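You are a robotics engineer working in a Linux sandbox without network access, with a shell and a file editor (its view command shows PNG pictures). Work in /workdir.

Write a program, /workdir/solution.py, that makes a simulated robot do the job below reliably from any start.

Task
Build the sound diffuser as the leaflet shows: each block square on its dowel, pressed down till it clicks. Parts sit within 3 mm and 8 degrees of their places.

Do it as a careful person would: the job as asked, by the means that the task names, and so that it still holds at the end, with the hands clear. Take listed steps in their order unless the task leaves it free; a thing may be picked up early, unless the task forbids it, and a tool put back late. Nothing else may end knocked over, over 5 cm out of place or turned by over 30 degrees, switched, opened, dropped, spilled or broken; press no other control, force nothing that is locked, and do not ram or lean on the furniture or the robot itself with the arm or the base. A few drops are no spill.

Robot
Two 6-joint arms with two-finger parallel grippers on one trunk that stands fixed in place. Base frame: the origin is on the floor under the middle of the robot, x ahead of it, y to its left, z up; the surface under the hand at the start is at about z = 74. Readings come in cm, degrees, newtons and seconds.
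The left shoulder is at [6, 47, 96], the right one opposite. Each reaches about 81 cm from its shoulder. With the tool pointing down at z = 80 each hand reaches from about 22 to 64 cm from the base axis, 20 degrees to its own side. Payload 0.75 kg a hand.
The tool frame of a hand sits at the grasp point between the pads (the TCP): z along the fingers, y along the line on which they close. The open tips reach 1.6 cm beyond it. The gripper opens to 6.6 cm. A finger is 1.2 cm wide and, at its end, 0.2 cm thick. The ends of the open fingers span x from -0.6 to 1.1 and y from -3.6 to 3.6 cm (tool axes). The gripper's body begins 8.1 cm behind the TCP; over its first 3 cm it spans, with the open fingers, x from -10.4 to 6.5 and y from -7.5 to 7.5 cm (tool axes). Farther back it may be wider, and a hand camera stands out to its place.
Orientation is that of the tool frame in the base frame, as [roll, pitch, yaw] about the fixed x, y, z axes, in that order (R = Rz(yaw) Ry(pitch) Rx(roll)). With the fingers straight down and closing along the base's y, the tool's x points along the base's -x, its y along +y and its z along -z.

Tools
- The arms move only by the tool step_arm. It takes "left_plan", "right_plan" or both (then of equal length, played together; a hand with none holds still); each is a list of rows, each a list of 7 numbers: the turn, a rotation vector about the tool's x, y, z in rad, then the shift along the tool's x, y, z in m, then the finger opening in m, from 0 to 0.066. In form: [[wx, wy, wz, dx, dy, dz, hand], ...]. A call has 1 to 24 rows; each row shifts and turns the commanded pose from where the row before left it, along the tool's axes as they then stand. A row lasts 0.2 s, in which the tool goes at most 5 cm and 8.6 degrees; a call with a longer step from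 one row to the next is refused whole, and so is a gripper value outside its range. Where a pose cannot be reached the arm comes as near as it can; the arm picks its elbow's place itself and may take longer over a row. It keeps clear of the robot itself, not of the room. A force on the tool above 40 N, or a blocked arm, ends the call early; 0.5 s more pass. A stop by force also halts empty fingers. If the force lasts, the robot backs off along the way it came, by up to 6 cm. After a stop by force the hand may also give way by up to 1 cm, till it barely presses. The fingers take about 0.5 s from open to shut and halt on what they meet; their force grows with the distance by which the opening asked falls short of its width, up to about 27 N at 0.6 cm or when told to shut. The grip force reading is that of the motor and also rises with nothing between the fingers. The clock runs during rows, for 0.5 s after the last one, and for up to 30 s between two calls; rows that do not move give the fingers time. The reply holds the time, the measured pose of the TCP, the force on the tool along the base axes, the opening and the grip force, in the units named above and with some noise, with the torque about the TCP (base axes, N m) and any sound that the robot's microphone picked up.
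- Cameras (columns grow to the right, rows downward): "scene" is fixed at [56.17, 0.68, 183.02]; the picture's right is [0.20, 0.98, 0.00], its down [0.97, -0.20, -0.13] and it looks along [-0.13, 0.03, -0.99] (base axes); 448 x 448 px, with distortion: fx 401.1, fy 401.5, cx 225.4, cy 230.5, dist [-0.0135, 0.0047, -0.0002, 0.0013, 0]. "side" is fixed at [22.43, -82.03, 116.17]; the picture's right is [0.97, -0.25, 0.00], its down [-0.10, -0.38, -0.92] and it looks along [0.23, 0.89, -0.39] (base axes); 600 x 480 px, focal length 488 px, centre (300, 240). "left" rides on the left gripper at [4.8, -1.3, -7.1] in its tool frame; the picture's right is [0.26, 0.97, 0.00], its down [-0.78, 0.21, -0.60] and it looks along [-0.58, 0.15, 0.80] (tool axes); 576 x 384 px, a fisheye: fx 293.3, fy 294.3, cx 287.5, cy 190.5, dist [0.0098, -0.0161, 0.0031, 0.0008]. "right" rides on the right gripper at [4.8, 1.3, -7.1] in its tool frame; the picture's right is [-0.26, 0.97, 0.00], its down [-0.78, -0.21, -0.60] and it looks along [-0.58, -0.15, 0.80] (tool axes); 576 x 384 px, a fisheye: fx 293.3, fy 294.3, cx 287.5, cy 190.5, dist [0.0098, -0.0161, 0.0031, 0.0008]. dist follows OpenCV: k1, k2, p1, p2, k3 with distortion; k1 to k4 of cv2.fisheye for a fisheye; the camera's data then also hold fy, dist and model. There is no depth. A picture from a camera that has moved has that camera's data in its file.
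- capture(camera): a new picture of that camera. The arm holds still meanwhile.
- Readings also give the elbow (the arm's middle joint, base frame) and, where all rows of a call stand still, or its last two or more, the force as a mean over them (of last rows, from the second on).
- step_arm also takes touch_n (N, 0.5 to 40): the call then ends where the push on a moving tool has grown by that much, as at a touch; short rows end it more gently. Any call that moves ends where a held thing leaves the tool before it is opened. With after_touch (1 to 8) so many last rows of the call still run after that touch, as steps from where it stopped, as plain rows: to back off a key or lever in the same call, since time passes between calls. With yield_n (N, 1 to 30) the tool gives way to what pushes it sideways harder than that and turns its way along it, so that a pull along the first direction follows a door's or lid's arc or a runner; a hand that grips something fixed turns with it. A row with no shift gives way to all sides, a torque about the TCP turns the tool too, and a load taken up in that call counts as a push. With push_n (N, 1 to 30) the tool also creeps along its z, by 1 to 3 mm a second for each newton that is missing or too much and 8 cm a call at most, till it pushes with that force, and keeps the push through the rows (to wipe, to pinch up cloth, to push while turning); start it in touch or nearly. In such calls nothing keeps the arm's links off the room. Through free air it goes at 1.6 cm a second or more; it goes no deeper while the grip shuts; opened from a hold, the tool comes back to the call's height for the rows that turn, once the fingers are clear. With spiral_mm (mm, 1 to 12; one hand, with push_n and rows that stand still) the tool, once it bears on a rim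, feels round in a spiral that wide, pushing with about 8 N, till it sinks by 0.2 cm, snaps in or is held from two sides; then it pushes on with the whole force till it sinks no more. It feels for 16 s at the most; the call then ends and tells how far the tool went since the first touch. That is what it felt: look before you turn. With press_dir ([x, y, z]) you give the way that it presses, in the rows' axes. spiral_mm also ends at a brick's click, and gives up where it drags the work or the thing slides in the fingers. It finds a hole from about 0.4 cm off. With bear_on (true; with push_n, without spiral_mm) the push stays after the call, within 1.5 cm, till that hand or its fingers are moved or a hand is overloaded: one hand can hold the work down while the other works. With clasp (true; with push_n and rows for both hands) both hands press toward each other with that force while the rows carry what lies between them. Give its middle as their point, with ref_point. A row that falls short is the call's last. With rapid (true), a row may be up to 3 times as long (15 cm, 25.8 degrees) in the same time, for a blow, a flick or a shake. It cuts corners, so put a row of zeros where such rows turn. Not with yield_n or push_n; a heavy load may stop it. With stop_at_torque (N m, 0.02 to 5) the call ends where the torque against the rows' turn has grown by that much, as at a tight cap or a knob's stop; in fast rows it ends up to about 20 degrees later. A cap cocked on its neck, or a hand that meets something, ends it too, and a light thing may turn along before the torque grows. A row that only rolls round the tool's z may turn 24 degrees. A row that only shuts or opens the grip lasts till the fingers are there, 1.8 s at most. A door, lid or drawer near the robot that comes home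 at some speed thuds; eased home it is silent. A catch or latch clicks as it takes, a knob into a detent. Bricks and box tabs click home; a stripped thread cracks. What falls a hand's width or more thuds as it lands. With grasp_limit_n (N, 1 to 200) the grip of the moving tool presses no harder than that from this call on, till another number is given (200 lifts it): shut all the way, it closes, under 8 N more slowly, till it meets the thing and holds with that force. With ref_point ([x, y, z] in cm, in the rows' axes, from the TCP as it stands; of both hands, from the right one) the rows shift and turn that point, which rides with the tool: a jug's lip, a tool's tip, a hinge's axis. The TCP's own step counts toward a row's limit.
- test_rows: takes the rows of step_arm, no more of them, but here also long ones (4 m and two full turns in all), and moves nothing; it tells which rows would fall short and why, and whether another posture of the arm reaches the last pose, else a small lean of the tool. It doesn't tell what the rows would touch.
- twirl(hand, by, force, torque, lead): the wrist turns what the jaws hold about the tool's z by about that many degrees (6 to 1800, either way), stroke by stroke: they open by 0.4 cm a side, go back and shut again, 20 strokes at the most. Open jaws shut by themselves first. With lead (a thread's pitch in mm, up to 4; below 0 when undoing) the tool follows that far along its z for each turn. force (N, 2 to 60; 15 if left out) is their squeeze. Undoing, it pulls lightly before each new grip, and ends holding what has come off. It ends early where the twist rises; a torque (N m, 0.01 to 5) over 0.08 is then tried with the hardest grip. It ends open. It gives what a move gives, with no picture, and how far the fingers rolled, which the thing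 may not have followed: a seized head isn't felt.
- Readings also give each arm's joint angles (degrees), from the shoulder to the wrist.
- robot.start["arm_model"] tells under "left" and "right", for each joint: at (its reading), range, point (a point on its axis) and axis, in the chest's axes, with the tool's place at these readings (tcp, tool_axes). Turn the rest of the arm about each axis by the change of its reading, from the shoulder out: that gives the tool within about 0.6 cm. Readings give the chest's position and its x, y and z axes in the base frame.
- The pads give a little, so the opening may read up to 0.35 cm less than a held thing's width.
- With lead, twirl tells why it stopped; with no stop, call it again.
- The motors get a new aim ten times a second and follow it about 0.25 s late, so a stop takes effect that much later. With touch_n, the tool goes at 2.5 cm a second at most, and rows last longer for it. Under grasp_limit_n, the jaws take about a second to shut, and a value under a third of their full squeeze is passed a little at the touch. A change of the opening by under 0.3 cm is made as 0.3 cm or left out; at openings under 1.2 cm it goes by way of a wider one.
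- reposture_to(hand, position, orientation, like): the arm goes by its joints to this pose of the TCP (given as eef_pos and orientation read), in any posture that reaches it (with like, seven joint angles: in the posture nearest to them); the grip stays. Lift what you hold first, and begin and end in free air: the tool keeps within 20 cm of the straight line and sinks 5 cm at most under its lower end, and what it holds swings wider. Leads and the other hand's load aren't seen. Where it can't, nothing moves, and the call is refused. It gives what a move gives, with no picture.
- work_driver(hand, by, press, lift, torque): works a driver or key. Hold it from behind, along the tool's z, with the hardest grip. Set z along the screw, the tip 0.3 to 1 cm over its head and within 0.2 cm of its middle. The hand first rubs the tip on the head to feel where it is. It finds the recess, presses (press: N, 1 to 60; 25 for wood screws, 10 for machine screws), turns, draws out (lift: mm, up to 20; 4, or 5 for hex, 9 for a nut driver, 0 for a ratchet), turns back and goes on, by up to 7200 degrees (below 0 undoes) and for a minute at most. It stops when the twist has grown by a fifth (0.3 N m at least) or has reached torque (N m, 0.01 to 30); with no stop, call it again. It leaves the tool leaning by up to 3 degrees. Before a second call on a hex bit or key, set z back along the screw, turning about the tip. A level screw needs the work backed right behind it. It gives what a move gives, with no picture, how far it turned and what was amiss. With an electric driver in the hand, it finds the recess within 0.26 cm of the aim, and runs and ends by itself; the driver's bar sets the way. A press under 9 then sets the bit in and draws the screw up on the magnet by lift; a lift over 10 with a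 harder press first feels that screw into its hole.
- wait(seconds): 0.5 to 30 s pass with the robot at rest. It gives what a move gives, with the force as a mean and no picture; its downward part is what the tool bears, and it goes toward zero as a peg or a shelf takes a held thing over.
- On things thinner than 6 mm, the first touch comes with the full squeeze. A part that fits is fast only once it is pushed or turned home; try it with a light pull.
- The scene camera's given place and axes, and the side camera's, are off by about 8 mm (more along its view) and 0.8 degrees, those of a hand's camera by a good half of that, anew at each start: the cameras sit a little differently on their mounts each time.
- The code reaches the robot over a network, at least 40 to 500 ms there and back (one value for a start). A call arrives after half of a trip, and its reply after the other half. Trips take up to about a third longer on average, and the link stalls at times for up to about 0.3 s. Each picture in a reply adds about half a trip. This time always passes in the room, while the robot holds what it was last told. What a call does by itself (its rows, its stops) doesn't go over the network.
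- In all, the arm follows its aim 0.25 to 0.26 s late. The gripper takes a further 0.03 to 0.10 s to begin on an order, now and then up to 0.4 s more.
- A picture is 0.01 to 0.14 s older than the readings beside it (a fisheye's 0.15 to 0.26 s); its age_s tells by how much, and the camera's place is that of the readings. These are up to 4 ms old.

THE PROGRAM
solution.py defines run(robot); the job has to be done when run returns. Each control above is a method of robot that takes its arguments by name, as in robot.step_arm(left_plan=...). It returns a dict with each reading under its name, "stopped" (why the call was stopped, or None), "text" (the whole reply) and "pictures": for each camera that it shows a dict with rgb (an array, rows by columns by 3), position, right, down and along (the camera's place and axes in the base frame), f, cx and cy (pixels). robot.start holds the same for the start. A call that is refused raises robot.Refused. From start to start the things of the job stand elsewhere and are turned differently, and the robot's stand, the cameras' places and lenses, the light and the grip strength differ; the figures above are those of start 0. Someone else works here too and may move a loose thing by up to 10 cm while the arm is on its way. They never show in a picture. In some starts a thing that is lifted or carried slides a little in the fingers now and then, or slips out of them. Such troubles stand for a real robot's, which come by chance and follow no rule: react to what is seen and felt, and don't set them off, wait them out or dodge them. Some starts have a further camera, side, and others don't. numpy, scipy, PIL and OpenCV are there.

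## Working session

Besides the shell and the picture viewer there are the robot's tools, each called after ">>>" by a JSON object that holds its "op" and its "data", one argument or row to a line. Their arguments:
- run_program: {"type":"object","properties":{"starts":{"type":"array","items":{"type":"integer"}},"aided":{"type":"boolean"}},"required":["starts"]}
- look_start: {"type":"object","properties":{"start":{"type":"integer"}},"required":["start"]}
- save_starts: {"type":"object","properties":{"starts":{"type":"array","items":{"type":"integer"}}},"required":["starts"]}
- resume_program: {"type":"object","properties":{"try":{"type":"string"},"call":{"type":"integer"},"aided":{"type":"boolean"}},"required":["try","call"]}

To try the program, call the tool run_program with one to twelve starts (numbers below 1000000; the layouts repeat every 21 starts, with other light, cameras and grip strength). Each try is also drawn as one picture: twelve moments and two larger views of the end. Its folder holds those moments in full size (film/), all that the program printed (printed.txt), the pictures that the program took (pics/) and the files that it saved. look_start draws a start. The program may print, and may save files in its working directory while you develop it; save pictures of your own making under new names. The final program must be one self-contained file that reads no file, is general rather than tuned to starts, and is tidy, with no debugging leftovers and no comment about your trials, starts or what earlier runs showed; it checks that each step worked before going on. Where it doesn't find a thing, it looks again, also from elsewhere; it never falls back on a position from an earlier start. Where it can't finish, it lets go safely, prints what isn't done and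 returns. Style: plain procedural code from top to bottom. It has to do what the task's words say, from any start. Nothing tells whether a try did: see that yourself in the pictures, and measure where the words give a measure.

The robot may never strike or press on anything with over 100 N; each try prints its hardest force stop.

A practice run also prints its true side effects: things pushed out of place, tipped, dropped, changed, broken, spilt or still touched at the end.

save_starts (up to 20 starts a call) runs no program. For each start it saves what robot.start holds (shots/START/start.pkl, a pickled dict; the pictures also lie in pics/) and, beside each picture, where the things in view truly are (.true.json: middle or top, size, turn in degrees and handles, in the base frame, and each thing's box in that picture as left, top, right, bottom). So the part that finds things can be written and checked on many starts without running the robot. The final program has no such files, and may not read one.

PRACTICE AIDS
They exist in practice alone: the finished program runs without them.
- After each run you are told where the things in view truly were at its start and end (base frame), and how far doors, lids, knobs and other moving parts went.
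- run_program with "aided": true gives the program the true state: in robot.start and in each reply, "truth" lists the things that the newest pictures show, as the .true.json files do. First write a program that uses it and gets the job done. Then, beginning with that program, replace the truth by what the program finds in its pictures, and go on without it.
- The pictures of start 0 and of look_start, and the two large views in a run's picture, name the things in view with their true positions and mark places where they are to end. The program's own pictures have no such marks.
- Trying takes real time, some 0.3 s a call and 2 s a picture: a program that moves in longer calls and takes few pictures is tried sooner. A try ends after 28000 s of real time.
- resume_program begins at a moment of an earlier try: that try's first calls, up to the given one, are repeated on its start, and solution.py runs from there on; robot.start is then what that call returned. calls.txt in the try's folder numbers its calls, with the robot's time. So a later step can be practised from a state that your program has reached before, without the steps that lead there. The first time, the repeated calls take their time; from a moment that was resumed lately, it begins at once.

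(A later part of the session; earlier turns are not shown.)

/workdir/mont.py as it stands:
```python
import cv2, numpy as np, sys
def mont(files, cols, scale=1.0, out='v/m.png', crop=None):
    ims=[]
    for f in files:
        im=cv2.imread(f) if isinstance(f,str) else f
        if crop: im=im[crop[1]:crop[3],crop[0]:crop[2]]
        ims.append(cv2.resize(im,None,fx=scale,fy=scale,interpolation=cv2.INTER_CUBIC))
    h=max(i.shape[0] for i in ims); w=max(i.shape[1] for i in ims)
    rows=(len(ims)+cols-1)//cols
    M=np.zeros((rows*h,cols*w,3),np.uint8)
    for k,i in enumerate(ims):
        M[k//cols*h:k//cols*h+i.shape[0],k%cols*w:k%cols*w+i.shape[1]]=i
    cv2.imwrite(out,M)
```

>>> {"op": "run_program", "data": {
  "starts": [121,123,124,127,128,129,130,131,132,133],
  "aided": true
}}

```text
start 121: the program ran to its end; ended at 1123 s after 867 calls; force stops 0; side effects: none; picture: runs/018_start121/film.png
truly, at the start (base frame, cm): diffuser board middle [44.5, 2.0, 74.6], turned -90.0 degrees; cream diffuser block middle [31.9, 18.9, 75.2], turned 77.0 degrees; cream diffuser block middle [28.1, 2.5, 75.2], turned -83.0 degrees; cream diffuser block middle [39.8, -28.0, 75.2], turned -148.0 degrees; cream diffuser block middle [37.0, -12.6, 75.2], turned 176.0 degrees; orange diffuser block middle [54.8, 18.7, 76.0], turned -135.0 degrees; orange diffuser block middle [28.7, 31.5, 76.0], turned 83.0 degrees; orange diffuser block middle [40.3, 34.2, 76.0], turned -70.0 degrees; orange diffuser block middle [39.9, -20.0, 76.0], turned 169.0 degrees; teal diffuser block middle [52.2, -12.0, 76.0], turned 156.0 degrees; teal diffuser block middle [28.8, -30.4, 76.0], turned 75.0 degrees; teal diffuser block middle [63.2, 30.2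, 76.0], turned 162.0 degrees; teal diffuser block middle [30.3, -18.1, 76.0], turned -95.0 degrees; brown diffuser block middle [42.9, 24.9, 76.0], turned -169.0 degrees; brown diffuser block middle [50.8, 35.2, 76.0], turned 58.0 degrees; brown diffuser block middle [53.8, -23.1, 76.0], turned -170.0 degrees
truly, at the end (base frame, cm): diffuser board middle [44.8, 1.8, 74.6], turned -90.0 degrees; cream diffuser block middle [49.9, 3.9, 76.5], turned 180.0 degrees; cream diffuser block middle [37.3, -0.2, 76.5], turned 1.0 degrees; cream diffuser block middle [41.5, -4.5, 76.5], turned -1.0 degrees; cream diffuser block middle [37.3, 8.2, 76.5], turned -90.0 degrees; orange diffuser block middle [45.7, 8.1, 77.7], turned -179.0 degrees; orange diffuser block middle [41.5, 3.9, 77.7], turned 180.0 degrees; orange diffuser block middle [37.3, -4.4, 77.7], turned 179.0 degrees; orange diffuser block middle [49.9, -4.5, 77.7], turned -90.0 degrees; teal diffuser block middle [37.3, 4.0, 79.0], turned 180.0 degrees; teal diffuser block middle [41.5, -0.3, 79.0], turned -90.0 degrees; teal diffuser block middle [49.9, 8.1, 79.0], turned 180.0 degrees; teal diffuser block middle [45.7, -4.5, 79.0], turned -91.0 degrees; brown diffuser block middle [49.9, -0.3, 80.2], turned 89.0 degrees; brown diffuser block middle [45.7, 3.9, 80.2], turned 0.0 degrees; brown diffuser block middle [41.5, 8.1, 80.2], turned -90.0 degrees
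home 15 setbacks 5 clock 1122.9 looks 194

start 123: the program ran to its end; ended at 1273 s after 956 calls; force stops 0; side effects: none; picture: runs/018_start123/film.png
truly, at the start (base frame, cm): diffuser board middle [49.5, 12.0, 74.6], turned -90.0 degrees; cream diffuser block middle [57.0, 36.3, 75.2], turned 99.0 degrees; cream diffuser block middle [46.6, -12.3, 75.2], turned 45.0 degrees; cream diffuser block middle [56.2, -17.2, 75.2], turned 171.0 degrees; cream diffuser block middle [51.7, -2.9, 75.2], turned -137.0 degrees; orange diffuser block middle [45.3, 35.6, 76.0], turned 85.0 degrees; orange diffuser block middle [31.3, 3.6, 76.0], turned 80.0 degrees; orange diffuser block middle [32.3, 37.7, 76.0], turned -165.0 degrees; orange diffuser block middle [58.4, -6.9, 76.0], turned -95.0 degrees; teal diffuser block middle [67.1, 37.8, 76.0], turned -58.0 degrees; teal diffuser block middle [32.1, 17.4, 76.0], turned -6.0 degrees; teal diffuser block middle [37.2, 29.5, 76.0], turned -150.0 degrees; teal diffuser block middle [31.7, -7.1, 76.0], turned -48.0 degrees; brown diffuser block middle [55.1, 26.8, 76.0], turned 148.0 degrees; brown diffuser block middle [55.8, 47.9, 76.0], turned 168.0 degrees; brown diffuser block middle [41.6, -1.2, 76.0], turned 162.0 degrees
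truly, at the end (base frame, cm): diffuser board middle [49.7, 13.0, 74.6], turned -91.0 degrees; cream diffuser block middle [54.8, 15.0, 76.5], turned 180.0 degrees; cream diffuser block middle [42.2, 11.0, 76.5], turned -1.0 degrees; cream diffuser block middle [46.3, 6.7, 76.5], turned -91.0 degrees; cream diffuser block middle [42.3, 19.4, 76.5], turned 89.0 degrees; orange diffuser block middle [54.7, 6.6, 77.7], turned 180.0 degrees; orange diffuser block middle [50.7, 19.3, 77.7], turned -91.0 degrees; orange diffuser block middle [46.4, 15.1, 77.7], turned 179.0 degrees; orange diffuser block middle [42.1, 6.8, 77.7], turned -91.0 degrees; teal diffuser block middle [42.2, 15.2, 79.0], turned 179.0 degrees; teal diffuser block middle [46.4, 10.9, 79.0], turned 180.0 degrees; teal diffuser block middle [50.5, 6.7, 79.0], turned 179.0 degrees; teal diffuser block middle [54.9, 19.2, 79.0], turned 0.0 degrees; brown diffuser block middle [50.6, 15.1, 80.2], turned 89.0 degrees; brown diffuser block middle [54.8, 10.8, 80.2], turned 89.0 degrees; brown diffuser block middle [46.5, 19.3, 80.2], turned 89.0 degrees
home 15 setbacks 5 clock 1273.0 looks 219

start 124: the program ran to its end; ended at 1593 s after 941 calls; force stops 0; side effects: none; picture: runs/018_start124/film.png
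truly, at the start (base frame, cm): diffuser board middle [49.5, 12.0, 74.6], turned -90.0 degrees; cream diffuser block middle [50.4, 26.5, 75.2], turned 104.0 degrees; cream diffuser block middle [44.9, -13.1, 75.2], turned 161.0 degrees; cream diffuser block middle [31.0, -12.4, 75.2], turned -56.0 degrees; cream diffuser block middle [32.6, 7.9, 75.2], turned -166.0 degrees; orange diffuser block middle [59.1, 36.8, 76.0], turned 162.0 degrees; orange diffuser block middle [71.3, 41.9, 76.0], turned 93.0 degrees; orange diffuser block middle [58.8, 26.4, 76.0], turned -67.0 degrees; orange diffuser block middle [58.8, -7.2, 76.0], turned -121.0 degrees; teal diffuser block middle [29.7, 45.1, 76.0], turned -2.0 degrees; teal diffuser block middle [44.0, -3.1, 76.0], turned 163.0 degrees; teal diffuser block middle [39.8, 45.8, 76.0], turned 77.0 degrees; teal diffuser block middle [36.4, -19.8, 76.0], turned 82.0 degrees; brown diffuser block middle [50.0, 47.2, 76.0], turned -35.0 degrees; brown diffuser block middle [36.3, 30.2, 76.0], turned 101.0 degrees; brown diffuser block middle [34.1, -2.8, 76.0], turned 87.0 degrees
truly, at the end (base frame, cm): diffuser board middle [48.5, 12.0, 74.6], turned -90.0 degrees; cream diffuser block middle [53.6, 14.1, 76.5], turned -90.0 degrees; cream diffuser block middle [41.0, 18.4, 76.5], turned -90.0 degrees; cream diffuser block middle [41.0, 10.0, 76.5], turned 0.0 degrees; cream diffuser block middle [45.2, 5.7, 76.5], turned -180.0 degrees; orange diffuser block middle [53.6, 5.7, 77.7], turned 180.0 degrees; orange diffuser block middle [45.2, 14.1, 77.7], turned 179.0 degrees; orange diffuser block middle [49.4, 18.3, 77.7], turned -90.0 degrees; orange diffuser block middle [41.0, 5.8, 77.7], turned -90.0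 degrees; teal diffuser block middle [53.6, 18.3, 79.0], turned 89.0 degrees; teal diffuser block middle [41.0, 14.2, 79.0], turned 0.0 degrees; teal diffuser block middle [45.2, 9.9, 79.0], turned -90.0 degrees; teal diffuser block middle [49.4, 5.7, 79.0], turned -90.0 degrees; brown diffuser block middle [49.4, 14.1, 80.2], turned 90.0 degrees; brown diffuser block middle [53.6, 9.9, 80.2], turned -180.0 degrees; brown diffuser block middle [45.2, 18.3, 80.2], turned 180.0 degrees
home 15 setbacks 7 clock 1592.5 looks 213

start 127: the program ran to its end; ended at 1651 s after 1010 calls; force stops 0; side effects: none; picture: runs/018_start127/film.png
truly, at the start (base frame, cm): diffuser board middle [39.4, -4.1, 74.6], turned -92.0 degrees; cream diffuser block middle [41.0, 14.7, 75.2], turned 27.0 degrees; cream diffuser block middle [48.6, -20.5, 75.2], turned -81.0 degrees; cream diffuser block middle [42.0, -27.2, 75.2], turned 39.0 degrees; cream diffuser block middle [31.9, -20.8, 75.2], turned -13.0 degrees; orange diffuser block middle [57.1, 9.2, 76.0], turned -73.0 degrees; orange diffuser block middle [32.7, 23.0, 76.0], turned -100.0 degrees; orange diffuser block middle [48.6, 14.9, 76.0], turned 129.0 degrees; orange diffuser block middle [61.4, -20.7, 76.0], turned 66.0 degrees; teal diffuser block middle [31.9, 15.8, 76.0], turned 14.0 degrees; teal diffuser block middle [53.0, -28.1, 76.0], turned -6.0 degrees; teal diffuser block middle [59.8, 19.8, 76.0], turned 19.0 degrees; teal diffuser block middle [57.6, -1.6, 76.0], turned 50.0 degrees; brown diffuser block middle [58.4, 32.4, 76.0], turned 103.0 degrees; brown diffuser block middle [42.6, 25.5, 76.0], turned -4.0 degrees; brown diffuser block middle [72.9, -30.3, 76.0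], turned 12.0 degrees
truly, at the end (base frame, cm): diffuser board middle [39.3, -3.9, 74.6], turned -94.0 degrees; cream diffuser block middle [32.3, 2.9, 76.5], turned -3.0 degrees; cream diffuser block middle [31.7, -5.5, 76.5], turned 86.0 degrees; cream diffuser block middle [44.6, -2.2, 76.5], turned -93.0 degrees; cream diffuser block middle [35.6, -10.0, 76.5], turned -94.0 degrees; orange diffuser block middle [31.4, -9.7, 77.7], turned 86.0 degrees; orange diffuser block middle [40.7, 2.3, 77.7], turned 176.0 degrees; orange diffuser block middle [36.2, -1.6, 77.7], turned -94.0 degrees; orange diffuser block middle [44.0, -10.6, 77.7], turned -94.0 degrees; teal diffuser block middle [32.0, -1.3, 79.0], turned 86.0 degrees; teal diffuser block middle [39.8, -10.3, 79.0], turned -5.0 degrees; teal diffuser block middle [44.9, 2.0, 79.0], turned 176.0 degrees; teal diffuser block middle [35.9, -5.8, 79.0], turned -95.0 degrees; brown diffuser block middle [40.4, -1.9, 80.2], turned 86.0 degrees; brown diffuser block middle [44.3, -6.4, 80.2], turned 86.0 degrees; brown diffuser block middle [36.5, 2.6, 80.2], turned 176.0 degrees
home 15 setbacks 8 clock 1649.9 looks 230

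start 128: the program ran to its end; ended at 775 s after 428 calls; force stops 0; side effects: none; picture: runs/018_start128/film.png
truly, at the start (base frame, cm): diffuser board middle [49.5, 7.0, 74.6], turned -90.0 degrees; cream diffuser block middle [31.3, 5.2, 75.2], turned -10.0 degrees; cream diffuser block middle [30.7, -14.0, 75.2], turned 176.0 degrees; cream diffuser block middle [50.6, -7.4, 75.2], turned 155.0 degrees; cream diffuser block middle [33.7, -2.5, 75.2], turned -3.0 degrees; orange diffuser block middle [37.1, 35.8, 76.0], turned 161.0 degrees; orange diffuser block middle [33.5, 17.8, 76.0], turned 105.0 degrees; orange diffuser block middle [56.0, 41.8, 76.0], turned -21.0 degrees; orange diffuser block middle [58.7, -13.8, 76.0], turned -21.0 degrees; teal diffuser block middle [59.9, 22.7, 76.0], turned 73.0 degrees; teal diffuser block middle [39.4, -19.6, 76.0], turned 18.0 degrees; teal diffuser block middle [44.7, 41.4, 76.0], turned 83.0 degrees; teal diffuser block middle [40.1, -11.3, 76.0], turned -155.0 degrees; brown diffuser block middle [48.1, 25.0, 76.0], turned -39.0 degrees; brown diffuser block middle [62.8, 34.4, 76.0], turned 172.0 degrees; brown diffuser block middle [59.2, -25.7, 76.0], turned 106.0 degrees
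truly, at the end (base frame, cm): diffuser board middle [49.8, 7.1, 74.6], turned -91.0 degrees; cream diffuser block middle [54.9, 9.1, 76.5], turned -90.0 degrees; cream diffuser block middle [42.3, 5.1, 76.5], turned -90.0 degrees; cream diffuser block middle [42.4, 13.5, 76.5], turned 89.0 degrees; cream diffuser block middle [46.4, 0.9, 76.5], turned -91.0 degrees; orange diffuser block middle [50.8, 13.4, 77.7], turned 179.0 degrees; orange diffuser block middle [54.8, 0.7, 77.7], turned 179.0 degrees; orange diffuser block middle [42.2, 0.9, 77.7], turned 90.0 degrees; orange diffuser block middle [46.7, 11.9, 78.2], turned -175.0 degrees; teal diffuser block middle [59.9, 22.7, 76.0], turned 73.0 degrees; teal diffuser block middle [39.4, -19.6, 76.0], turned 18.0 degrees; teal diffuser block middle [44.7, 41.4, 76.0], turned 83.0 degrees; teal diffuser block middle [40.1, -11.3, 76.0], turned -155.0 degrees; brown diffuser block middle [48.1, 25.0, 76.0], turned -39.0 degrees; brown diffuser block middle [62.8, 34.4, 76.0], turned 172.0 degrees; brown diffuser block middle [59.2, -25.7, 76.0], turned 106.0 degrees
not done: the teal block in row 1, column 1
not done: the brown block in row 1, column 3
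not done: the brown block in row 2, column 2
not done: the teal block in row 2, column 4
not done: the brown block in row 3, column 1
not done: the orange block in row 3, column 2
not done: the teal block in row 3, column 3
not done: the teal block in row 4, column 2
home 7 setbacks 15 clock 774.0 looks 127

start 129: the program ran to its end; ended at 1391 s after 955 calls; force stops 0; side effects: none; picture: runs/018_start129/film.png
truly, at the start (base frame, cm): diffuser board middle [40.4, -2.8, 74.6], turned 101.0 degrees; cream diffuser block middle [33.5, 16.1, 75.2], turned 12.0 degrees; cream diffuser block middle [59.1, 2.7, 75.2], turned 149.0 degrees; cream diffuser block middle [67.4, -30.8, 75.2], turned 98.0 degrees; cream diffuser block middle [59.1, -25.6, 75.2], turned -171.0 degrees; orange diffuser block middle [40.9, 30.3, 76.0], turned -31.0 degrees; orange diffuser block middle [40.8, 13.2, 76.0], turned 122.0 degrees; orange diffuser block middle [59.9, 14.1, 76.0], turned -57.0 degrees; orange diffuser block middle [45.6, -27.7, 76.0], turned 165.0 degrees; teal diffuser block middle [53.7, 35.0, 76.0], turned -3.0 degrees; teal diffuser block middle [59.2, -8.5, 76.0], turned 178.0 degrees; teal diffuser block middle [52.7, 18.1, 76.0], turned -151.0 degrees; teal diffuser block middle [58.9, -16.9, 76.0], turned 158.0 degrees; brown diffuser block middle [70.3, 27.2, 76.0], turned 69.0 degrees; brown diffuser block middle [43.1, 22.0, 76.0], turned 12.0 degrees; brown diffuser block middle [40.1, -21.4, 76.0], turned 156.0 degrees
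truly, at the end (base frame, cm): diffuser board middle [40.8, -3.4, 74.6], turned 102.0 degrees; cream diffuser block middle [47.7, 0.2, 76.5], turned -169.0 degrees; cream diffuser block middle [42.7, 3.5, 76.5], turned -169.0 degrees; cream diffuser block middle [49.4, -8.0, 76.5], turned -168.0 degrees; cream diffuser block middle [36.2, -6.5, 76.5], turned 11.0 degrees; orange diffuser block middle [46.8, 4.3, 77.7], turned -168.0 degrees; orange diffuser block middle [34.5, 1.8, 77.7], turned -169.0 degrees; orange diffuser block middle [41.2, -9.7, 77.7], turned 102.0 degrees; orange diffuser block middle [44.4, -4.8, 77.7], turned -79.0 degrees; teal diffuser block middle [38.6, 2.6, 79.0], turned -170.0 degrees; teal diffuser block middle [37.1, -10.6, 79.0], turned -168.0 degrees; teal diffuser block middle [48.5, -3.9, 79.0], turned 101.0 degrees; teal diffuser block middle [43.6, -0.7, 79.0], turned -168.0 degrees; brown diffuser block middle [35.4, -2.4, 80.2], turned -169.0 degrees; brown diffuser block middle [40.3, -5.6, 80.2], turned -79.0 degrees; brown diffuser block middle [45.3, -8.9, 80.2], turned -78.0 degrees
home 15 setbacks 6 clock 1390.7 looks 218

start 130: the program ran to its end; ended at 2215 s after 1125 calls; force stops 0; side effects: diffuser block9 on the floor; picture: runs/018_start130/film.png
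truly, at the start (base frame, cm): diffuser board middle [49.5, 7.0, 74.6], turned -90.0 degrees; cream diffuser block middle [48.7, 33.1, 75.2], turned 120.0 degrees; cream diffuser block middle [57.0, -10.9, 75.2], turned -152.0 degrees; cream diffuser block middle [32.5, 6.8, 75.2], turned 57.0 degrees; cream diffuser block middle [43.8, -8.6, 75.2], turned -127.0 degrees; orange diffuser block middle [39.7, 30.9, 76.0], turned 151.0 degrees; orange diffuser block middle [32.0, 14.7, 76.0], turned -124.0 degrees; orange diffuser block middle [31.5, 39.4, 76.0], turned 30.0 degrees; orange diffuser block middle [32.4, -4.9, 76.0], turned -18.0 degrees; teal diffuser block middle [48.0, 21.7, 77.7], turned -95.0 degrees; teal diffuser block middle [47.0, -19.9, 76.0], turned -150.0 degrees; teal diffuser block middle [39.5, 22.8, 76.0], turned 155.0 degrees; teal diffuser block middle [35.0, -14.7, 76.0], turned 19.0 degrees; brown diffuser block middle [58.5, 28.1, 76.0], turned 156.0 degrees; brown diffuser block middle [60.5, 40.3, 76.0], turned -124.0 degrees; brown diffuser block middle [58.5, -18.3, 76.0], turned 2.0 degrees
truly, at the end (base frame, cm): diffuser board middle [48.8, 6.9, 74.6], turned -90.0 degrees; cream diffuser block middle [45.5, 0.6, 76.5], turned 90.0 degrees; cream diffuser block middle [41.3, 13.2, 76.5], turned 91.0 degrees; cream diffuser block middle [53.9, 9.0, 76.5], turned 0.0 degrees; cream diffuser block middle [41.3, 4.8, 76.5], turned -90.0 degrees; orange diffuser block middle [49.7, 13.2, 77.7], turned 180.0 degrees; orange diffuser block middle [53.9, 0.6, 77.7], turned 89.0 degrees; orange diffuser block middle [45.5, 9.0, 77.7], turned 90.0 degrees; orange diffuser block middle [41.3, 0.6, 77.7], turned 180.0 degrees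; teal diffuser block middle [49.7, 0.6, 79.0], turned 1.0 degrees; teal diffuser block middle [-60.2, -12.5, 2.4], turned 87.0 degrees; teal diffuser block middle [53.9, 13.2, 79.0], turned 179.0 degrees; teal diffuser block middle [45.5, 4.8, 79.0], turned -180.0 degrees; brown diffuser block middle [58.5, 28.1, 76.0], turned 156.0 degrees; brown diffuser block middle [60.5, 40.3, 76.0], turned -124.0 degrees; brown diffuser block middle [58.5, -18.3, 76.0], turned 2.0 degrees
not done: the brown block in row 1, column 3
not done: the brown block in row 2, column 2
not done: the brown block in row 3, column 1
not done: the teal block in row 4, column 2
home 11 setbacks 19 clock 2214.6 looks 336

start 131: the program ran to its end; ended at 1079 s after 795 calls; force stops 0; side effects: none; picture: runs/018_start131/film.png
truly, at the start (base frame, cm): diffuser board middle [49.5, -3.0, 74.6], turned -90.0 degrees; cream diffuser block middle [58.7, 11.6, 75.2], turned -49.0 degrees; cream diffuser block middle [35.9, -20.5, 75.2], turned 179.0 degrees; cream diffuser block middle [30.4, -29.9, 75.2], turned 104.0 degrees; cream diffuser block middle [51.7, 10.8, 75.2], turned -88.0 degrees; orange diffuser block middle [34.3, 12.8, 76.0], turned 141.0 degrees; orange diffuser block middle [42.9, 12.0, 76.0], turned 21.0 degrees; orange diffuser block middle [45.5, 32.5, 76.0], turned 170.0 degrees; orange diffuser block middle [42.6, -28.7, 76.0], turned -64.0 degrees; teal diffuser block middle [56.3, 24.1, 76.0], turned -93.0 degrees; teal diffuser block middle [55.6, -23.5, 76.0], turned 179.0 degrees; teal diffuser block middle [66.1, 30.2, 76.0], turned 70.0 degrees; teal diffuser block middle [57.4, -17.2, 76.0], turned -8.0 degrees; brown diffuser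 block middle [32.0, -3.7, 76.0], turned 92.0 degrees; brown diffuser block middle [46.7, 23.1, 76.0], turned 35.0 degrees; brown diffuser block middle [33.3, -11.5, 76.0], turned 173.0 degrees
truly, at the end (base frame, cm): diffuser board middle [49.0, -2.5, 74.6], turned -91.0 degrees; cream diffuser block middle [41.5, -4.5, 76.5], turned -91.0 degrees; cream diffuser block middle [45.6, -8.8, 76.5], turned 179.0 degrees; cream diffuser block middle [54.1, -0.5, 76.5], turned -1.0 degrees; cream diffuser block middle [41.6, 3.9, 76.5], turned -92.0 degrees; orange diffuser block middle [54.0, -8.9, 77.7], turned 180.0 degrees; orange diffuser block middle [41.4, -8.7, 77.7], turned -90.0 degrees; orange diffuser block middle [50.0, 3.8, 77.7], turned 179.0 degrees; orange diffuser block middle [45.7, -0.4, 77.7], turned 88.0 degrees; teal diffuser block middle [54.2, 3.7, 79.0], turned 179.0 degrees; teal diffuser block middle [41.5, -0.3, 79.0], turned 179.0 degrees; teal diffuser block middle [50.6, -4.6, 78.9], turned 93.0 degrees; teal diffuser block middle [49.8, -8.8, 79.0], turned -91.0 degrees; brown diffuser block middle [31.8, -3.7, 76.0], turned 90.0 degrees; brown diffuser block middle [46.1, 23.1, 76.0], turned 37.0 degrees; brown diffuser block middle [43.1, -22.6, 76.0], turned 152.0 degrees
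not done: the brown block in row 1, column 3
not done: the brown block in row 2, column 2
not done: the brown block in row 3, column 1
not done: the teal block in row 3, column 3
home 11 setbacks 17 clock 1079.0 looks 205

start 132: the program ran to its end; ended at 1063 s after 794 calls; force stops 0; side effects: none; picture: runs/018_start132/film.png
truly, at the start (base frame, cm): diffuser board middle [49.5, 7.0, 74.6], turned -90.0 degrees; cream diffuser block middle [34.1, 30.8, 75.2], turned -153.0 degrees; cream diffuser block middle [59.5, -10.1, 75.2], turned 47.0 degrees; cream diffuser block middle [31.4, -17.5, 75.2], turned -58.0 degrees; cream diffuser block middle [32.1, 11.9, 75.2], turned 1.0 degrees; orange diffuser block middle [59.4, 31.3, 76.0], turned -95.0 degrees; orange diffuser block middle [62.2, 40.9, 76.0], turned 80.0 degrees; orange diffuser block middle [37.3, 23.1, 76.0], turned -179.0 degrees; orange diffuser block middle [29.2, -2.1, 76.0], turned 165.0 degrees; teal diffuser block middle [50.3, 42.5, 76.0], turned 163.0 degrees; teal diffuser block middle [45.3, -10.3, 76.0], turned 108.0 degrees; teal diffuser block middle [69.0, 32.9, 76.0], turned -176.0 degrees; teal diffuser block middle [38.5, -14.4, 76.0], turned 88.0 degrees; brown diffuser block middle [38.9, 42.2, 76.0], turned 71.0 degrees; brown diffuser block middle [50.1, 28.0, 76.0], turned 53.0 degrees; brown diffuser block middle [54.7, -24.1, 76.0], turned 45.0 degrees
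truly, at the end (base frame, cm): diffuser board middle [49.1, 6.7, 74.6], turned -89.0 degrees; cream diffuser block middle [45.9, 0.3, 76.5], turned -89.0 degrees; cream diffuser block middle [41.4, 12.8, 76.5], turned 91.0 degrees; cream diffuser block middle [41.6, 4.4, 76.5], turned 2.0 degrees; cream diffuser block middle [54.1, 8.9, 76.5], turned -178.0 degrees; orange diffuser block middle [45.7, 8.7, 77.7], turned -179.0 degrees; orange diffuser block middle [49.8, 13.0, 77.7], turned 91.0 degrees; orange diffuser block middle [54.3, 0.5, 77.7], turned 92.0 degrees; orange diffuser block middle [41.7, 0.2, 77.7], turned -180.0 degrees; teal diffuser block middle [50.1, 0.4, 79.0], turned 2.0 degrees; teal diffuser block middle [45.8, 4.5, 79.0], turned -179.0 degrees; teal diffuser block middle [62.8, 4.5, 76.0], turned 0.0 degrees; teal diffuser block middle [54.0, 13.1, 79.0], turned -179.0 degrees; brown diffuser block middle [38.9, 42.2, 76.0], turned 71.0 degrees; brown diffuser block middle [50.1, 28.0, 76.0], turned 53.0 degrees; brown diffuser block middle [54.7, -24.1, 76.0], turned 45.0 degrees
not done: the brown block in row 1, column 3
not done: the brown block in row 2, column 2
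not done: the brown block in row 3, column 1
not done: the teal block in row 4, column 2
home 11 setbacks 25 clock 1062.7 looks 209

start 133: the program ran to its end; ended at 1143 s after 910 calls; force stops 0; side effects: none; picture: runs/018_start133/film.png
truly, at the start (base frame, cm): diffuser board middle [49.5, 7.0, 74.6], turned -90.0 degrees; cream diffuser block middle [69.8, 37.4, 75.2], turned -168.0 degrees; cream diffuser block middle [31.9, 6.6, 75.2], turned 20.0 degrees; cream diffuser block middle [31.1, -2.5, 75.2], turned -44.0 degrees; cream diffuser block middle [42.4, -16.2, 75.2], turned 111.0 degrees; orange diffuser block middle [31.7, 26.8, 76.0], turned 111.0 degrees; orange diffuser block middle [38.7, 28.1, 76.0], turned 72.0 degrees; orange diffuser block middle [41.4, 39.5, 76.0], turned 157.0 degrees; orange diffuser block middle [43.3, -7.2, 76.0], turned -56.0 degrees; teal diffuser block middle [51.5, 29.6, 76.0], turned 1.0 degrees; teal diffuser block middle [54.7, -8.1, 76.0], turned -155.0 degrees; teal diffuser block middle [50.9, 38.7, 76.0], turned 42.0 degrees; teal diffuser block middle [57.9, -19.0, 76.0], turned 144.0 degrees; brown diffuser block middle [60.3, 20.6, 76.0], turned -62.0 degrees; brown diffuser block middle [43.0, 20.7, 76.0], turned 3.0 degrees; brown diffuser block middle [34.1, -13.4, 76.0], turned 81.0 degrees
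truly, at the end (base frame, cm): diffuser board middle [50.0, 7.6, 74.6], turned -93.0 degrees; cream diffuser block middle [42.4, 5.8, 76.5], turned 177.0 degrees; cream diffuser block middle [55.2, 9.4, 76.5], turned 178.0 degrees; cream diffuser block middle [46.4, 1.4, 76.5], turned -93.0 degrees; cream diffuser block middle [42.8, 14.2, 76.5], turned 177.0 degrees; orange diffuser block middle [46.8, 9.8, 77.7], turned 178.0 degrees; orange diffuser block middle [54.8, 1.0, 77.7], turned 178.0 degrees; orange diffuser block middle [51.2, 13.8, 77.7], turned -3.0 degrees; orange diffuser block middle [42.2, 1.6, 77.7], turned 179.0 degrees; teal diffuser block middle [42.6, 10.0, 79.0], turned 178.0 degrees; teal diffuser block middle [50.6, 1.2, 79.0], turned -92.0 degrees; teal diffuser block middle [46.6, 5.6, 79.0], turned 87.0 degrees; teal diffuser block middle [55.4, 13.6, 79.0], turned 178.0 degrees; brown diffuser block middle [51.0, 9.6, 80.2], turned 87.0 degrees; brown diffuser block middle [47.0, 14.0, 80.2], turned 88.0 degrees; brown diffuser block middle [55.0, 5.2, 80.2], turned 88.0 degrees
home 15 setbacks 4 clock 1142.5 looks 200
```

```bash
cd /workdir; python3 ev.py runs/018_* | cut -c1-250; grep -l EXCEPTION runs/018_*/out.txt; for s in 128 131 132; do echo == $s; grep -n "DROP\|SETBACK\|HAUL\|SEEK\|SHOVE\|FETCH" runs/018_start$s/out.txt | cut -c1-170 | tail -n 70 | head -32; done
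```

```text
018_start121 | home 15 setbacks 5 clock 1122.9 looks 194 | true 15 worst [1.  0.5 1. ] board moved [ 3. -2.  0.] | slips 0 hauls 0 seeks 5 noclick 0
       {'injected drop': 5}
018_start123 | home 15 setbacks 5 clock 1273.0 looks 219 | true 15 worst [0.7 0.5 1. ] board moved [ 2.  10.2 -1. ] | slips 2 hauls 0 seeks 4 noclick 0
       {'injected drop': 3, 'the left arm was stopped': 2}
018_start124 | home 15 setbacks 7 clock 1592.5 looks 213 | true 15 worst [1.  0.5 1. ] board moved [-10.   0.   0.] | slips 0 hauls 2 seeks 4 noclick 0
       {'injected drop': 7}
018_start127 | home 15 setbacks 8 clock 1649.9 looks 230 | true 15 worst [0.8 0.5 1. ] board moved [-1.   2.4 -2. ] | slips 0 hauls 1 seeks 1 noclick 1
       {'injected drop': 7, 'the cream block is not as it was': 1}
018_start128 | home 7 setbacks 15 clock 774.0 looks 127 | true 7 worst [0.5 0.5 1. ] board moved [ 3.   1.2 -1. ] | slips 0 hauls 24 seeks 3 noclick 0
       {'injected drop': 3, 'no orange block can be taken': 12}
018_start129 | home 15 setbacks 6 clock 1390.7 looks 218 | true 15 worst [1.  0.5 2. ] board moved [ 4.  -5.8  1. ] | slips 0 hauls 2 seeks 4 noclick 0
       {'injected drop': 5, 'the teal block is not as it was': 1}
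018_start130 | home 11 setbacks 19 clock 2214.6 looks 336 | true 11 worst [0.  0.5 1. ] board moved [-7. -1.  0.] | slips 0 hauls 1 seeks 19 noclick 0
       {'injected drop': 3, 'no teal block can be taken': 15, 'the right arm was stopped': 1}
018_start131 | home 11 setbacks 17 clock 1079.0 looks 205 | true 11 worst [0.7 0.5 1. ] board moved [-5.   5.2 -1. ] | slips 0 hauls 23 seeks 3 noclick 0
       {'the cream block is not as it was': 2, 'injected drop': 5, 'no teal block can be taken': 10}
018_start132 | home 11 setbacks 25 clock 1062.7 looks 209 | true 11 worst [1.1 0.5 1. ] board moved [-4.  -3.2  1. ] | slips 0 hauls 20 seeks 5 noclick 1
       {'the cream block is not as it was': 1, 'injected drop': 4, 'no teal block can be taken': 20}
018_start133 | home 15 setbacks 4 clock 1142.5 looks 200 | true 15 worst [1.  0.5 2. ] board moved [ 5.   6.6 -3. ] | slips 0 hauls 0 seeks 2 noclick 0
       {'the cream block is not as it was': 1, 'injected drop': 3}
== 128
517:  HAUL [46.92 11.82 78.08] [-0.07  0.87  0.48] cost inf left grip [ 0.62 -0.75  0.02] [-0.55  0.52 -0.65] [-0.83 -0.45  0.33]
518:  SHOVE orange [46.92 11.82 78.08] cost inf None
519:  SHOVE orange [46.92 11.82 78.08] cost inf None
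520:SETBACK no orange block can be taken 749.9
522:  FETCH (2, 1) orange [46.92 11.82 78.08] [-0.07  0.87  0.48] cost inf left grip [0.35 0.   0.8 ] [ 0.  0. -1.] [-1.  0. -0.] onward 0.0 clock 752.7
523:  FETCH (2, 1) orange [46.92 11.82 78.08] [-0.07  0.87  0.48] cost inf left grip [0.35 0.   0.8 ] [ 0.  0. -1.] [-1.  0. -0.] onward 0.0 clock 752.7
524:  HAUL [46.92 11.82 78.08] [-0.07  0.87  0.48] cost inf left grip [ 0.62 -0.75  0.02] [-0.55  0.52 -0.65] [-0.83 -0.45  0.33]
525:  FETCH (2, 1) orange [46.92 11.82 78.08] [-0.07  0.87  0.48] cost inf left grip [0.35 0.   0.8 ] [ 0.  0. -1.] [-1.  0. -0.] onward inf clock 752.7
526:  FETCH (2, 1) orange [46.92 11.82 78.08] [-0.07  0.87  0.48] cost inf left grip [0.35 0.   0.8 ] [ 0.  0. -1.] [-1.  0. -0.] onward inf clock 752.7
527:  FETCH (2, 1) orange [46.92 11.82 78.08] [-0.07  0.87  0.48] cost inf left grip [0.35 0.   0.8 ] [ 0.  0. -1.] [-1.  0. -0.] onward 0.0 clock 752.7
528:  FETCH (2, 1) orange [46.92 11.82 78.08] [-0.07  0.87  0.48] cost inf left grip [0.35 0.   0.8 ] [ 0.  0. -1.] [-1.  0. -0.] onward 0.0 clock 752.7
529:  HAUL [46.92 11.82 78.08] [-0.07  0.87  0.48] cost inf left grip [ 0.62 -0.75  0.02] [-0.55  0.52 -0.65] [-0.83 -0.45  0.33]
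530:  SHOVE orange [46.92 11.82 78.08] cost inf None
531:  SHOVE orange [46.92 11.82 78.08] cost inf None
532:SETBACK no orange block can be taken 752.7
534:  FETCH (2, 1) orange [46.92 11.82 78.08] [-0.07  0.87  0.48] cost inf left grip [0.35 0.   0.8 ] [ 0.  0. -1.] [-1.  0. -0.] onward 0.0 clock 755.5
535:  FETCH (2, 1) orange [46.92 11.82 78.08] [-0.07  0.87  0.48] cost inf left grip [0.35 0.   0.8 ] [ 0.  0. -1.] [-1.  0. -0.] onward 0.0 clock 755.5
536:  HAUL [46.92 11.82 78.08] [-0.07  0.87  0.48] cost inf left grip [ 0.62 -0.75  0.02] [-0.55  0.52 -0.65] [-0.83 -0.45  0.33]
537:  FETCH (2, 1) orange [46.92 11.82 78.08] [-0.07  0.87  0.48] cost inf left grip [0.35 0.   0.8 ] [ 0.  0. -1.] [-1.  0. -0.] onward inf clock 755.5
538:  FETCH (2, 1) orange [46.92 11.82 78.08] [-0.07  0.87  0.48] cost inf left grip [0.35 0.   0.8 ] [ 0.  0. -1.] [-1.  0. -0.] onward inf clock 755.5
539:  FETCH (2, 1) orange [46.92 11.82 78.08] [-0.07  0.87  0.48] cost inf left grip [0.35 0.   0.8 ] [ 0.  0. -1.] [-1.  0. -0.] onward 0.0 clock 755.5
540:  FETCH (2, 1) orange [46.92 11.82 78.08] [-0.07  0.87  0.48] cost inf left grip [0.35 0.   0.8 ] [ 0.  0. -1.] [-1.  0. -0.] onward 0.0 clock 755.5
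541:  HAUL [46.92 11.82 78.08] [-0.07  0.87  0.48] cost inf left grip [ 0.62 -0.75  0.02] [-0.55  0.52 -0.65] [-0.83 -0.45  0.33]
542:  SHOVE orange [46.92 11.82 78.08] cost inf None
543:  SHOVE orange [46.92 11.82 78.08] cost inf None
544:SETBACK no orange block can be taken 755.5
546:  FETCH (2, 1) orange [46.92 11.82 78.08] [-0.07  0.87  0.48] cost inf left grip [0.35 0.   0.8 ] [ 0.  0. -1.] [-1.  0. -0.] onward 0.0 clock 758.4
547:  FETCH (2, 1) orange [46.92 11.82 78.08] [-0.07  0.87  0.48] cost inf left grip [0.35 0.   0.8 ] [ 0.  0. -1.] [-1.  0. -0.] onward 0.0 clock 758.4
548:  HAUL [46.92 11.82 78.08] [-0.07  0.87  0.48] cost inf left grip [ 0.62 -0.75  0.02] [-0.55  0.52 -0.65] [-0.83 -0.45  0.33]
549:  FETCH (2, 1) orange [46.92 11.82 78.08] [-0.07  0.87  0.48] cost inf left grip [0.35 0.   0.8 ] [ 0.  0. -1.] [-1.  0. -0.] onward inf clock 758.4
550:  FETCH (2, 1) orange [46.92 11.82 78.08] [-0.07  0.87  0.48] cost inf left grip [0.35 0.   0.8 ] [ 0.  0. -1.] [-1.  0. -0.] onward inf clock 758.4
551:  FETCH (2, 1) orange [46.92 11.82 78.08] [-0.07  0.87  0.48] cost inf left grip [0.35 0.   0.8 ] [ 0.  0. -1.] [-1.  0. -0.] onward 0.0 clock 758.4
== 131
851:  HAUL [51.55 -4.73 78.85] [0.89 0.   0.45] cost inf left grip [-0.75 -0.62 -1.23] [ 0.52  0.55 -0.65] [-0.45  0.83  0.33]
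852:  SHOVE teal [51.55 -4.73 78.85] cost inf None
853:  SHOVE teal [51.55 -4.73 78.85] cost inf None
854:SETBACK no teal block can be taken 1056.1
856:  FETCH (2, 2) teal [51.55 -4.73 78.85] [0.89 0.   0.45] cost inf left grip [0.35 0.   0.8 ] [ 0.  0. -1.] [-1.  0. -0.] onward 0.3 clock 1058.6
857:  FETCH (2, 2) teal [51.55 -4.73 78.85] [0.89 0.   0.45] cost inf left grip [0.35 0.   0.8 ] [ 0.  0. -1.] [-1.  0. -0.] onward 0.3 clock 1058.6
858:  HAUL [51.55 -4.73 78.85] [0.89 0.   0.45] cost inf left grip [-0.75 -0.62 -1.23] [ 0.52  0.55 -0.65] [-0.45  0.83  0.33]
859:  FETCH (2, 2) teal [51.55 -4.73 78.85] [0.89 0.   0.45] cost inf left grip [0.35 0.   0.8 ] [ 0.  0. -1.] [-1.  0. -0.] onward inf clock 1058.6
860:  FETCH (2, 2) teal [51.55 -4.73 78.85] [0.89 0.   0.45] cost inf left grip [0.35 0.   0.8 ] [ 0.  0. -1.] [-1.  0. -0.] onward inf clock 1058.6
861:  FETCH (2, 2) teal [51.55 -4.73 78.85] [0.89 0.   0.45] cost inf left grip [0.35 0.   0.8 ] [ 0.  0. -1.] [-1.  0. -0.] onward 0.3 clock 1058.6
862:  FETCH (2, 2) teal [51.55 -4.73 78.85] [0.89 0.   0.45] cost inf left grip [0.35 0.   0.8 ] [ 0.  0. -1.] [-1.  0. -0.] onward 0.3 clock 1058.6
863:  HAUL [51.55 -4.73 78.85] [0.89 0.   0.45] cost inf left grip [-0.75 -0.62 -1.23] [ 0.52  0.55 -0.65] [-0.45  0.83  0.33]
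864:  SHOVE teal [51.55 -4.73 78.85] cost inf None
865:  SHOVE teal [51.55 -4.73 78.85] cost inf None
866:SETBACK no teal block can be taken 1058.6
868:  FETCH (2, 2) teal [51.55 -4.73 78.85] [0.89 0.   0.45] cost inf left grip [0.35 0.   0.8 ] [ 0.  0. -1.] [-1.  0. -0.] onward 0.3 clock 1061.1
869:  FETCH (2, 2) teal [51.55 -4.73 78.85] [0.89 0.   0.45] cost inf left grip [0.35 0.   0.8 ] [ 0.  0. -1.] [-1.  0. -0.] onward 0.3 clock 1061.1
870:  HAUL [51.55 -4.73 78.85] [0.89 0.   0.45] cost inf left grip [-0.75 -0.62 -1.23] [ 0.52  0.55 -0.65] [-0.45  0.83  0.33]
871:  FETCH (2, 2) teal [51.55 -4.73 78.85] [0.89 0.   0.45] cost inf left grip [0.35 0.   0.8 ] [ 0.  0. -1.] [-1.  0. -0.] onward inf clock 1061.1
872:  FETCH (2, 2) teal [51.55 -4.73 78.85] [0.89 0.   0.45] cost inf left grip [0.35 0.   0.8 ] [ 0.  0. -1.] [-1.  0. -0.] onward inf clock 1061.1
873:  FETCH (2, 2) teal [51.55 -4.73 78.85] [0.89 0.   0.45] cost inf left grip [0.35 0.   0.8 ] [ 0.  0. -1.] [-1.  0. -0.] onward 0.3 clock 1061.1
874:  FETCH (2, 2) teal [51.55 -4.73 78.85] [0.89 0.   0.45] cost inf left grip [0.35 0.   0.8 ] [ 0.  0. -1.] [-1.  0. -0.] onward 0.3 clock 1061.1
875:  HAUL [51.55 -4.73 78.85] [0.89 0.   0.45] cost inf left grip [-0.75 -0.62 -1.23] [ 0.52  0.55 -0.65] [-0.45  0.83  0.33]
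876:  SHOVE teal [51.55 -4.73 78.85] cost inf None
877:  SHOVE teal [51.55 -4.73 78.85] cost inf None
878:SETBACK no teal block can be taken 1061.1
880:  FETCH (2, 2) teal [51.54 -4.73 78.84] [0.89 0.   0.45] cost inf left grip [0.35 0.   0.8 ] [ 0.  0. -1.] [-1.  0. -0.] onward 0.3 clock 1063.6
881:  FETCH (2, 2) teal [51.54 -4.73 78.84] [0.89 0.   0.45] cost inf left grip [0.35 0.   0.8 ] [ 0.  0. -1.] [-1.  0. -0.] onward 0.3 clock 1063.6
882:  HAUL [51.54 -4.73 78.84] [0.89 0.   0.45] cost inf left grip [-0.75 -0.62 -1.23] [ 0.52  0.55 -0.65] [-0.45  0.83  0.33]
883:  FETCH (2, 2) teal [51.54 -4.73 78.84] [0.89 0.   0.45] cost inf left grip [0.35 0.   0.8 ] [ 0.  0. -1.] [-1.  0. -0.] onward inf clock 1063.6
884:  FETCH (2, 2) teal [51.54 -4.73 78.84] [0.89 0.   0.45] cost inf left grip [0.35 0.   0.8 ] [ 0.  0. -1.] [-1.  0. -0.] onward inf clock 1063.6
885:  FETCH (2, 2) teal [51.54 -4.73 78.84] [0.89 0.   0.45] cost inf left grip [0.35 0.   0.8 ] [ 0.  0. -1.] [-1.  0. -0.] onward 0.3 clock 1063.6
== 132
827:  FETCH (3, 1) teal [62.71  3.76 76.  ] [-0.02 -1.   -0.  ] cost inf left grip [0.35 0.   0.8 ] [ 0.  0. -1.] [-1.  0. -0.] onward 0.0 clock 1033.3
828:  FETCH (3, 1) teal [62.71  3.76 76.  ] [-0.02 -1.   -0.  ] cost inf left grip [0.35 0.   0.8 ] [ 0.  0. -1.] [-1.  0. -0.] onward 0.0 clock 1033.3
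829:  HAUL [62.71  3.76 76.  ] [-0.02 -1.   -0.  ] cost inf left grip [-0.62  0.75 -1.23] [ 0.55 -0.52 -0.65] [0.83 0.45 0.33]
830:  SHOVE teal [62.71  3.76 76.  ] cost inf None
831:SETBACK no teal block can be taken 1033.3
833:  FETCH (3, 1) teal [62.72  3.75 76.  ] [-0.02 -1.   -0.  ] cost inf left grip [0.35 0.   0.8 ] [ 0.  0. -1.] [-1.  0. -0.] onward 0.0 clock 1035.0
834:  FETCH (3, 1) teal [62.72  3.75 76.  ] [-0.02 -1.   -0.  ] cost inf left grip [0.35 0.   0.8 ] [ 0.  0. -1.] [-1.  0. -0.] onward 0.0 clock 1035.0
835:  HAUL [62.72  3.75 76.  ] [-0.02 -1.   -0.  ] cost inf left grip [-0.62  0.75 -1.23] [ 0.55 -0.52 -0.65] [0.83 0.45 0.33]
836:  SHOVE teal [62.72  3.75 76.  ] cost inf None
837:SETBACK no teal block can be taken 1035.0
839:  FETCH (3, 1) teal [62.72  3.75 76.  ] [-0.02 -1.   -0.  ] cost inf left grip [0.35 0.   0.8 ] [ 0.  0. -1.] [-1.  0. -0.] onward 0.0 clock 1036.8
840:  FETCH (3, 1) teal [62.72  3.75 76.  ] [-0.02 -1.   -0.  ] cost inf left grip [0.35 0.   0.8 ] [ 0.  0. -1.] [-1.  0. -0.] onward 0.0 clock 1036.8
841:  HAUL [62.72  3.75 76.  ] [-0.02 -1.   -0.  ] cost inf left grip [-0.62  0.75 -1.23] [ 0.55 -0.52 -0.65] [0.83 0.45 0.33]
842:  SHOVE teal [62.72  3.75 76.  ] cost inf None
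843:SETBACK no teal block can be taken 1036.8
845:  FETCH (3, 1) teal [62.73  3.75 76.  ] [-0.02 -1.   -0.  ] cost inf left grip [0.35 0.   0.8 ] [ 0.  0. -1.] [-1.  0. -0.] onward 0.0 clock 1038.6
846:  FETCH (3, 1) teal [62.73  3.75 76.  ] [-0.02 -1.   -0.  ] cost inf left grip [0.35 0.   0.8 ] [ 0.  0. -1.] [-1.  0. -0.] onward 0.0 clock 1038.6
847:  HAUL [62.73  3.75 76.  ] [-0.02 -1.   -0.  ] cost inf left grip [-0.62  0.75 -1.23] [ 0.55 -0.52 -0.65] [0.83 0.45 0.33]
848:  SHOVE teal [62.73  3.75 76.  ] cost inf None
849:SETBACK no teal block can be taken 1038.6
851:  FETCH (3, 1) teal [62.73  3.75 76.  ] [-0.02 -1.   -0.  ] cost inf left grip [0.35 0.   0.8 ] [ 0.  0. -1.] [-1.  0. -0.] onward 0.0 clock 1040.3
852:  FETCH (3, 1) teal [62.73  3.75 76.  ] [-0.02 -1.   -0.  ] cost inf left grip [0.35 0.   0.8 ] [ 0.  0. -1.] [-1.  0. -0.] onward 0.0 clock 1040.3
853:  HAUL [62.73  3.75 76.  ] [-0.02 -1.   -0.  ] cost inf left grip [-0.62  0.75 -1.23] [ 0.55 -0.52 -0.65] [0.83 0.45 0.33]
854:  SHOVE teal [62.73  3.75 76.  ] cost inf None
855:SETBACK no teal block can be taken 1040.3
857:  FETCH (3, 1) teal [62.73  3.75 76.  ] [-0.02 -1.   -0.  ] cost inf left grip [0.35 0.   0.8 ] [ 0.  0. -1.] [-1.  0. -0.] onward 0.0 clock 1042.0
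858:  FETCH (3, 1) teal [62.73  3.75 76.  ] [-0.02 -1.   -0.  ] cost inf left grip [0.35 0.   0.8 ] [ 0.  0. -1.] [-1.  0. -0.] onward 0.0 clock 1042.0
859:  HAUL [62.73  3.75 76.  ] [-0.02 -1.   -0.  ] cost inf left grip [-0.62  0.75 -1.23] [ 0.55 -0.52 -0.65] [0.83 0.45 0.33]
860:  SHOVE teal [62.73  3.75 76.  ] cost inf None
861:SETBACK no teal block can be taken 1042.0
863:  FETCH (3, 1) teal [62.73  3.75 76.  ] [-0.02 -1.   -0.  ] cost inf left grip [0.35 0.   0.8 ] [ 0.  0. -1.] [-1.  0. -0.] onward 0.0 clock 1043.7
864:  FETCH (3, 1) teal [62.73  3.75 76.  ] [-0.02 -1.   -0.  ] cost inf left grip [0.35 0.   0.8 ] [ 0.  0. -1.] [-1.  0. -0.] onward 0.0 clock 1043.7
```

```bash
cd /workdir && grep -n "left the tool" -B6 runs/018_start123/out.txt | cut -c1-220; python3 - <<'E'
import re,cv2
from mont import mont
ims=[]
for s in (128,131,132):
    t=open('runs/018_start%d/out.txt'%s).read()
    ns=[int(n) for n,c in re.findall(r'\[(\d+)\] (\w+) known',t) if c!='scene'][-2:]+[int(re.findall(r'\[(\d+)\] scene',t)[-1])]
    print(s,ns)
    for n in ns:
        im=cv2.imread('runs/018_start%d/k%03d.jpg'%(s,n));ims.append(cv2.resize(im,(648,432)) if im.shape[1]>700 else cv2.copyMakeBorder(cv2.resize(im,(432,432)),0,0,0,216,0))
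mont(ims,3,1.0,'v/a.png')
E
```

```text
232-      travel right [ 26. -50. 105.] k 2 len 89 risk 0.3 fault 0.00 goal [ -8.73 -29.28 119.81  -0.12  91.3   -8.35]
233-      travel left [31.67 10.98 79.7 ] k 2 len 62 risk 0.3 fault 0.00 goal [ 54.55  31.71  96.99   1.05  51.26 -66.14]
234-      WRONG [('cream', (3, 2), ([42.81, 10.41, 76.45]), ([81., 70.]), 478.0, 414.0)]
235-      [61] left known 16 right 7 vague [] wrong [14] sup 392/417
236-    hover miss [ 2.5 -1.   3.6 -1.2  0.1 -0.1] moved [ 0.3  0.6  0.  -0.   0.  -0.3] True
237-    grip miss [ 0.6  0.3  1.3 -0.6  0.3  0.7] [ 0.1 -0.5  1.6]
238:      STOP ['clock: 345.1', "left joints allow a turn about the tool's z of: [110.0, -240.0]", 'stopped in row 6 (left hand): the held thing left the tool; the commanded pose is now the measured one']
--
653-      [167] scene known 16 right 15 vague [] wrong [] sup 193/207
654-  FETCH (3, 1) teal [36.18 31.9  76.  ] [ 0.67  0.74 -0.  ] cost 1.8 left grip [-0.32  0.    0.81] [ 0.71  0.   -0.71] [-0.71  0.   -0.71] onward 0.0 clock 962.6
655-      travel left [36.73 32.5  81.2 ] k 2 len 21 risk 0.7 fault 0.00 goal [  5.77  32.15 107.5   37.53  74.33  34.26]
656-      [168] left known 16 right 5 vague [] wrong [] sup 199/215
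657-    hover miss [-3.5  0.4  1.3 -0.6  0.8 -0.1] moved [ 0.3 -0.3 -0.  -0.   0.   0.1] True
658-    grip miss [-0.  -2.1 -0.9 -0.3 -0.1 -0.3] [-4.   0.   2.3]
659:      STOP ['clock: 977.5', "left joints allow a turn about the tool's z of: [200.0, -140.0]", 'stopped in row 6 (left hand): the held thing left the tool; the commanded pose is now the measured one']
128 [111, 114, 126]
131 [192, 193, 204]
132 [186, 187, 208]
```

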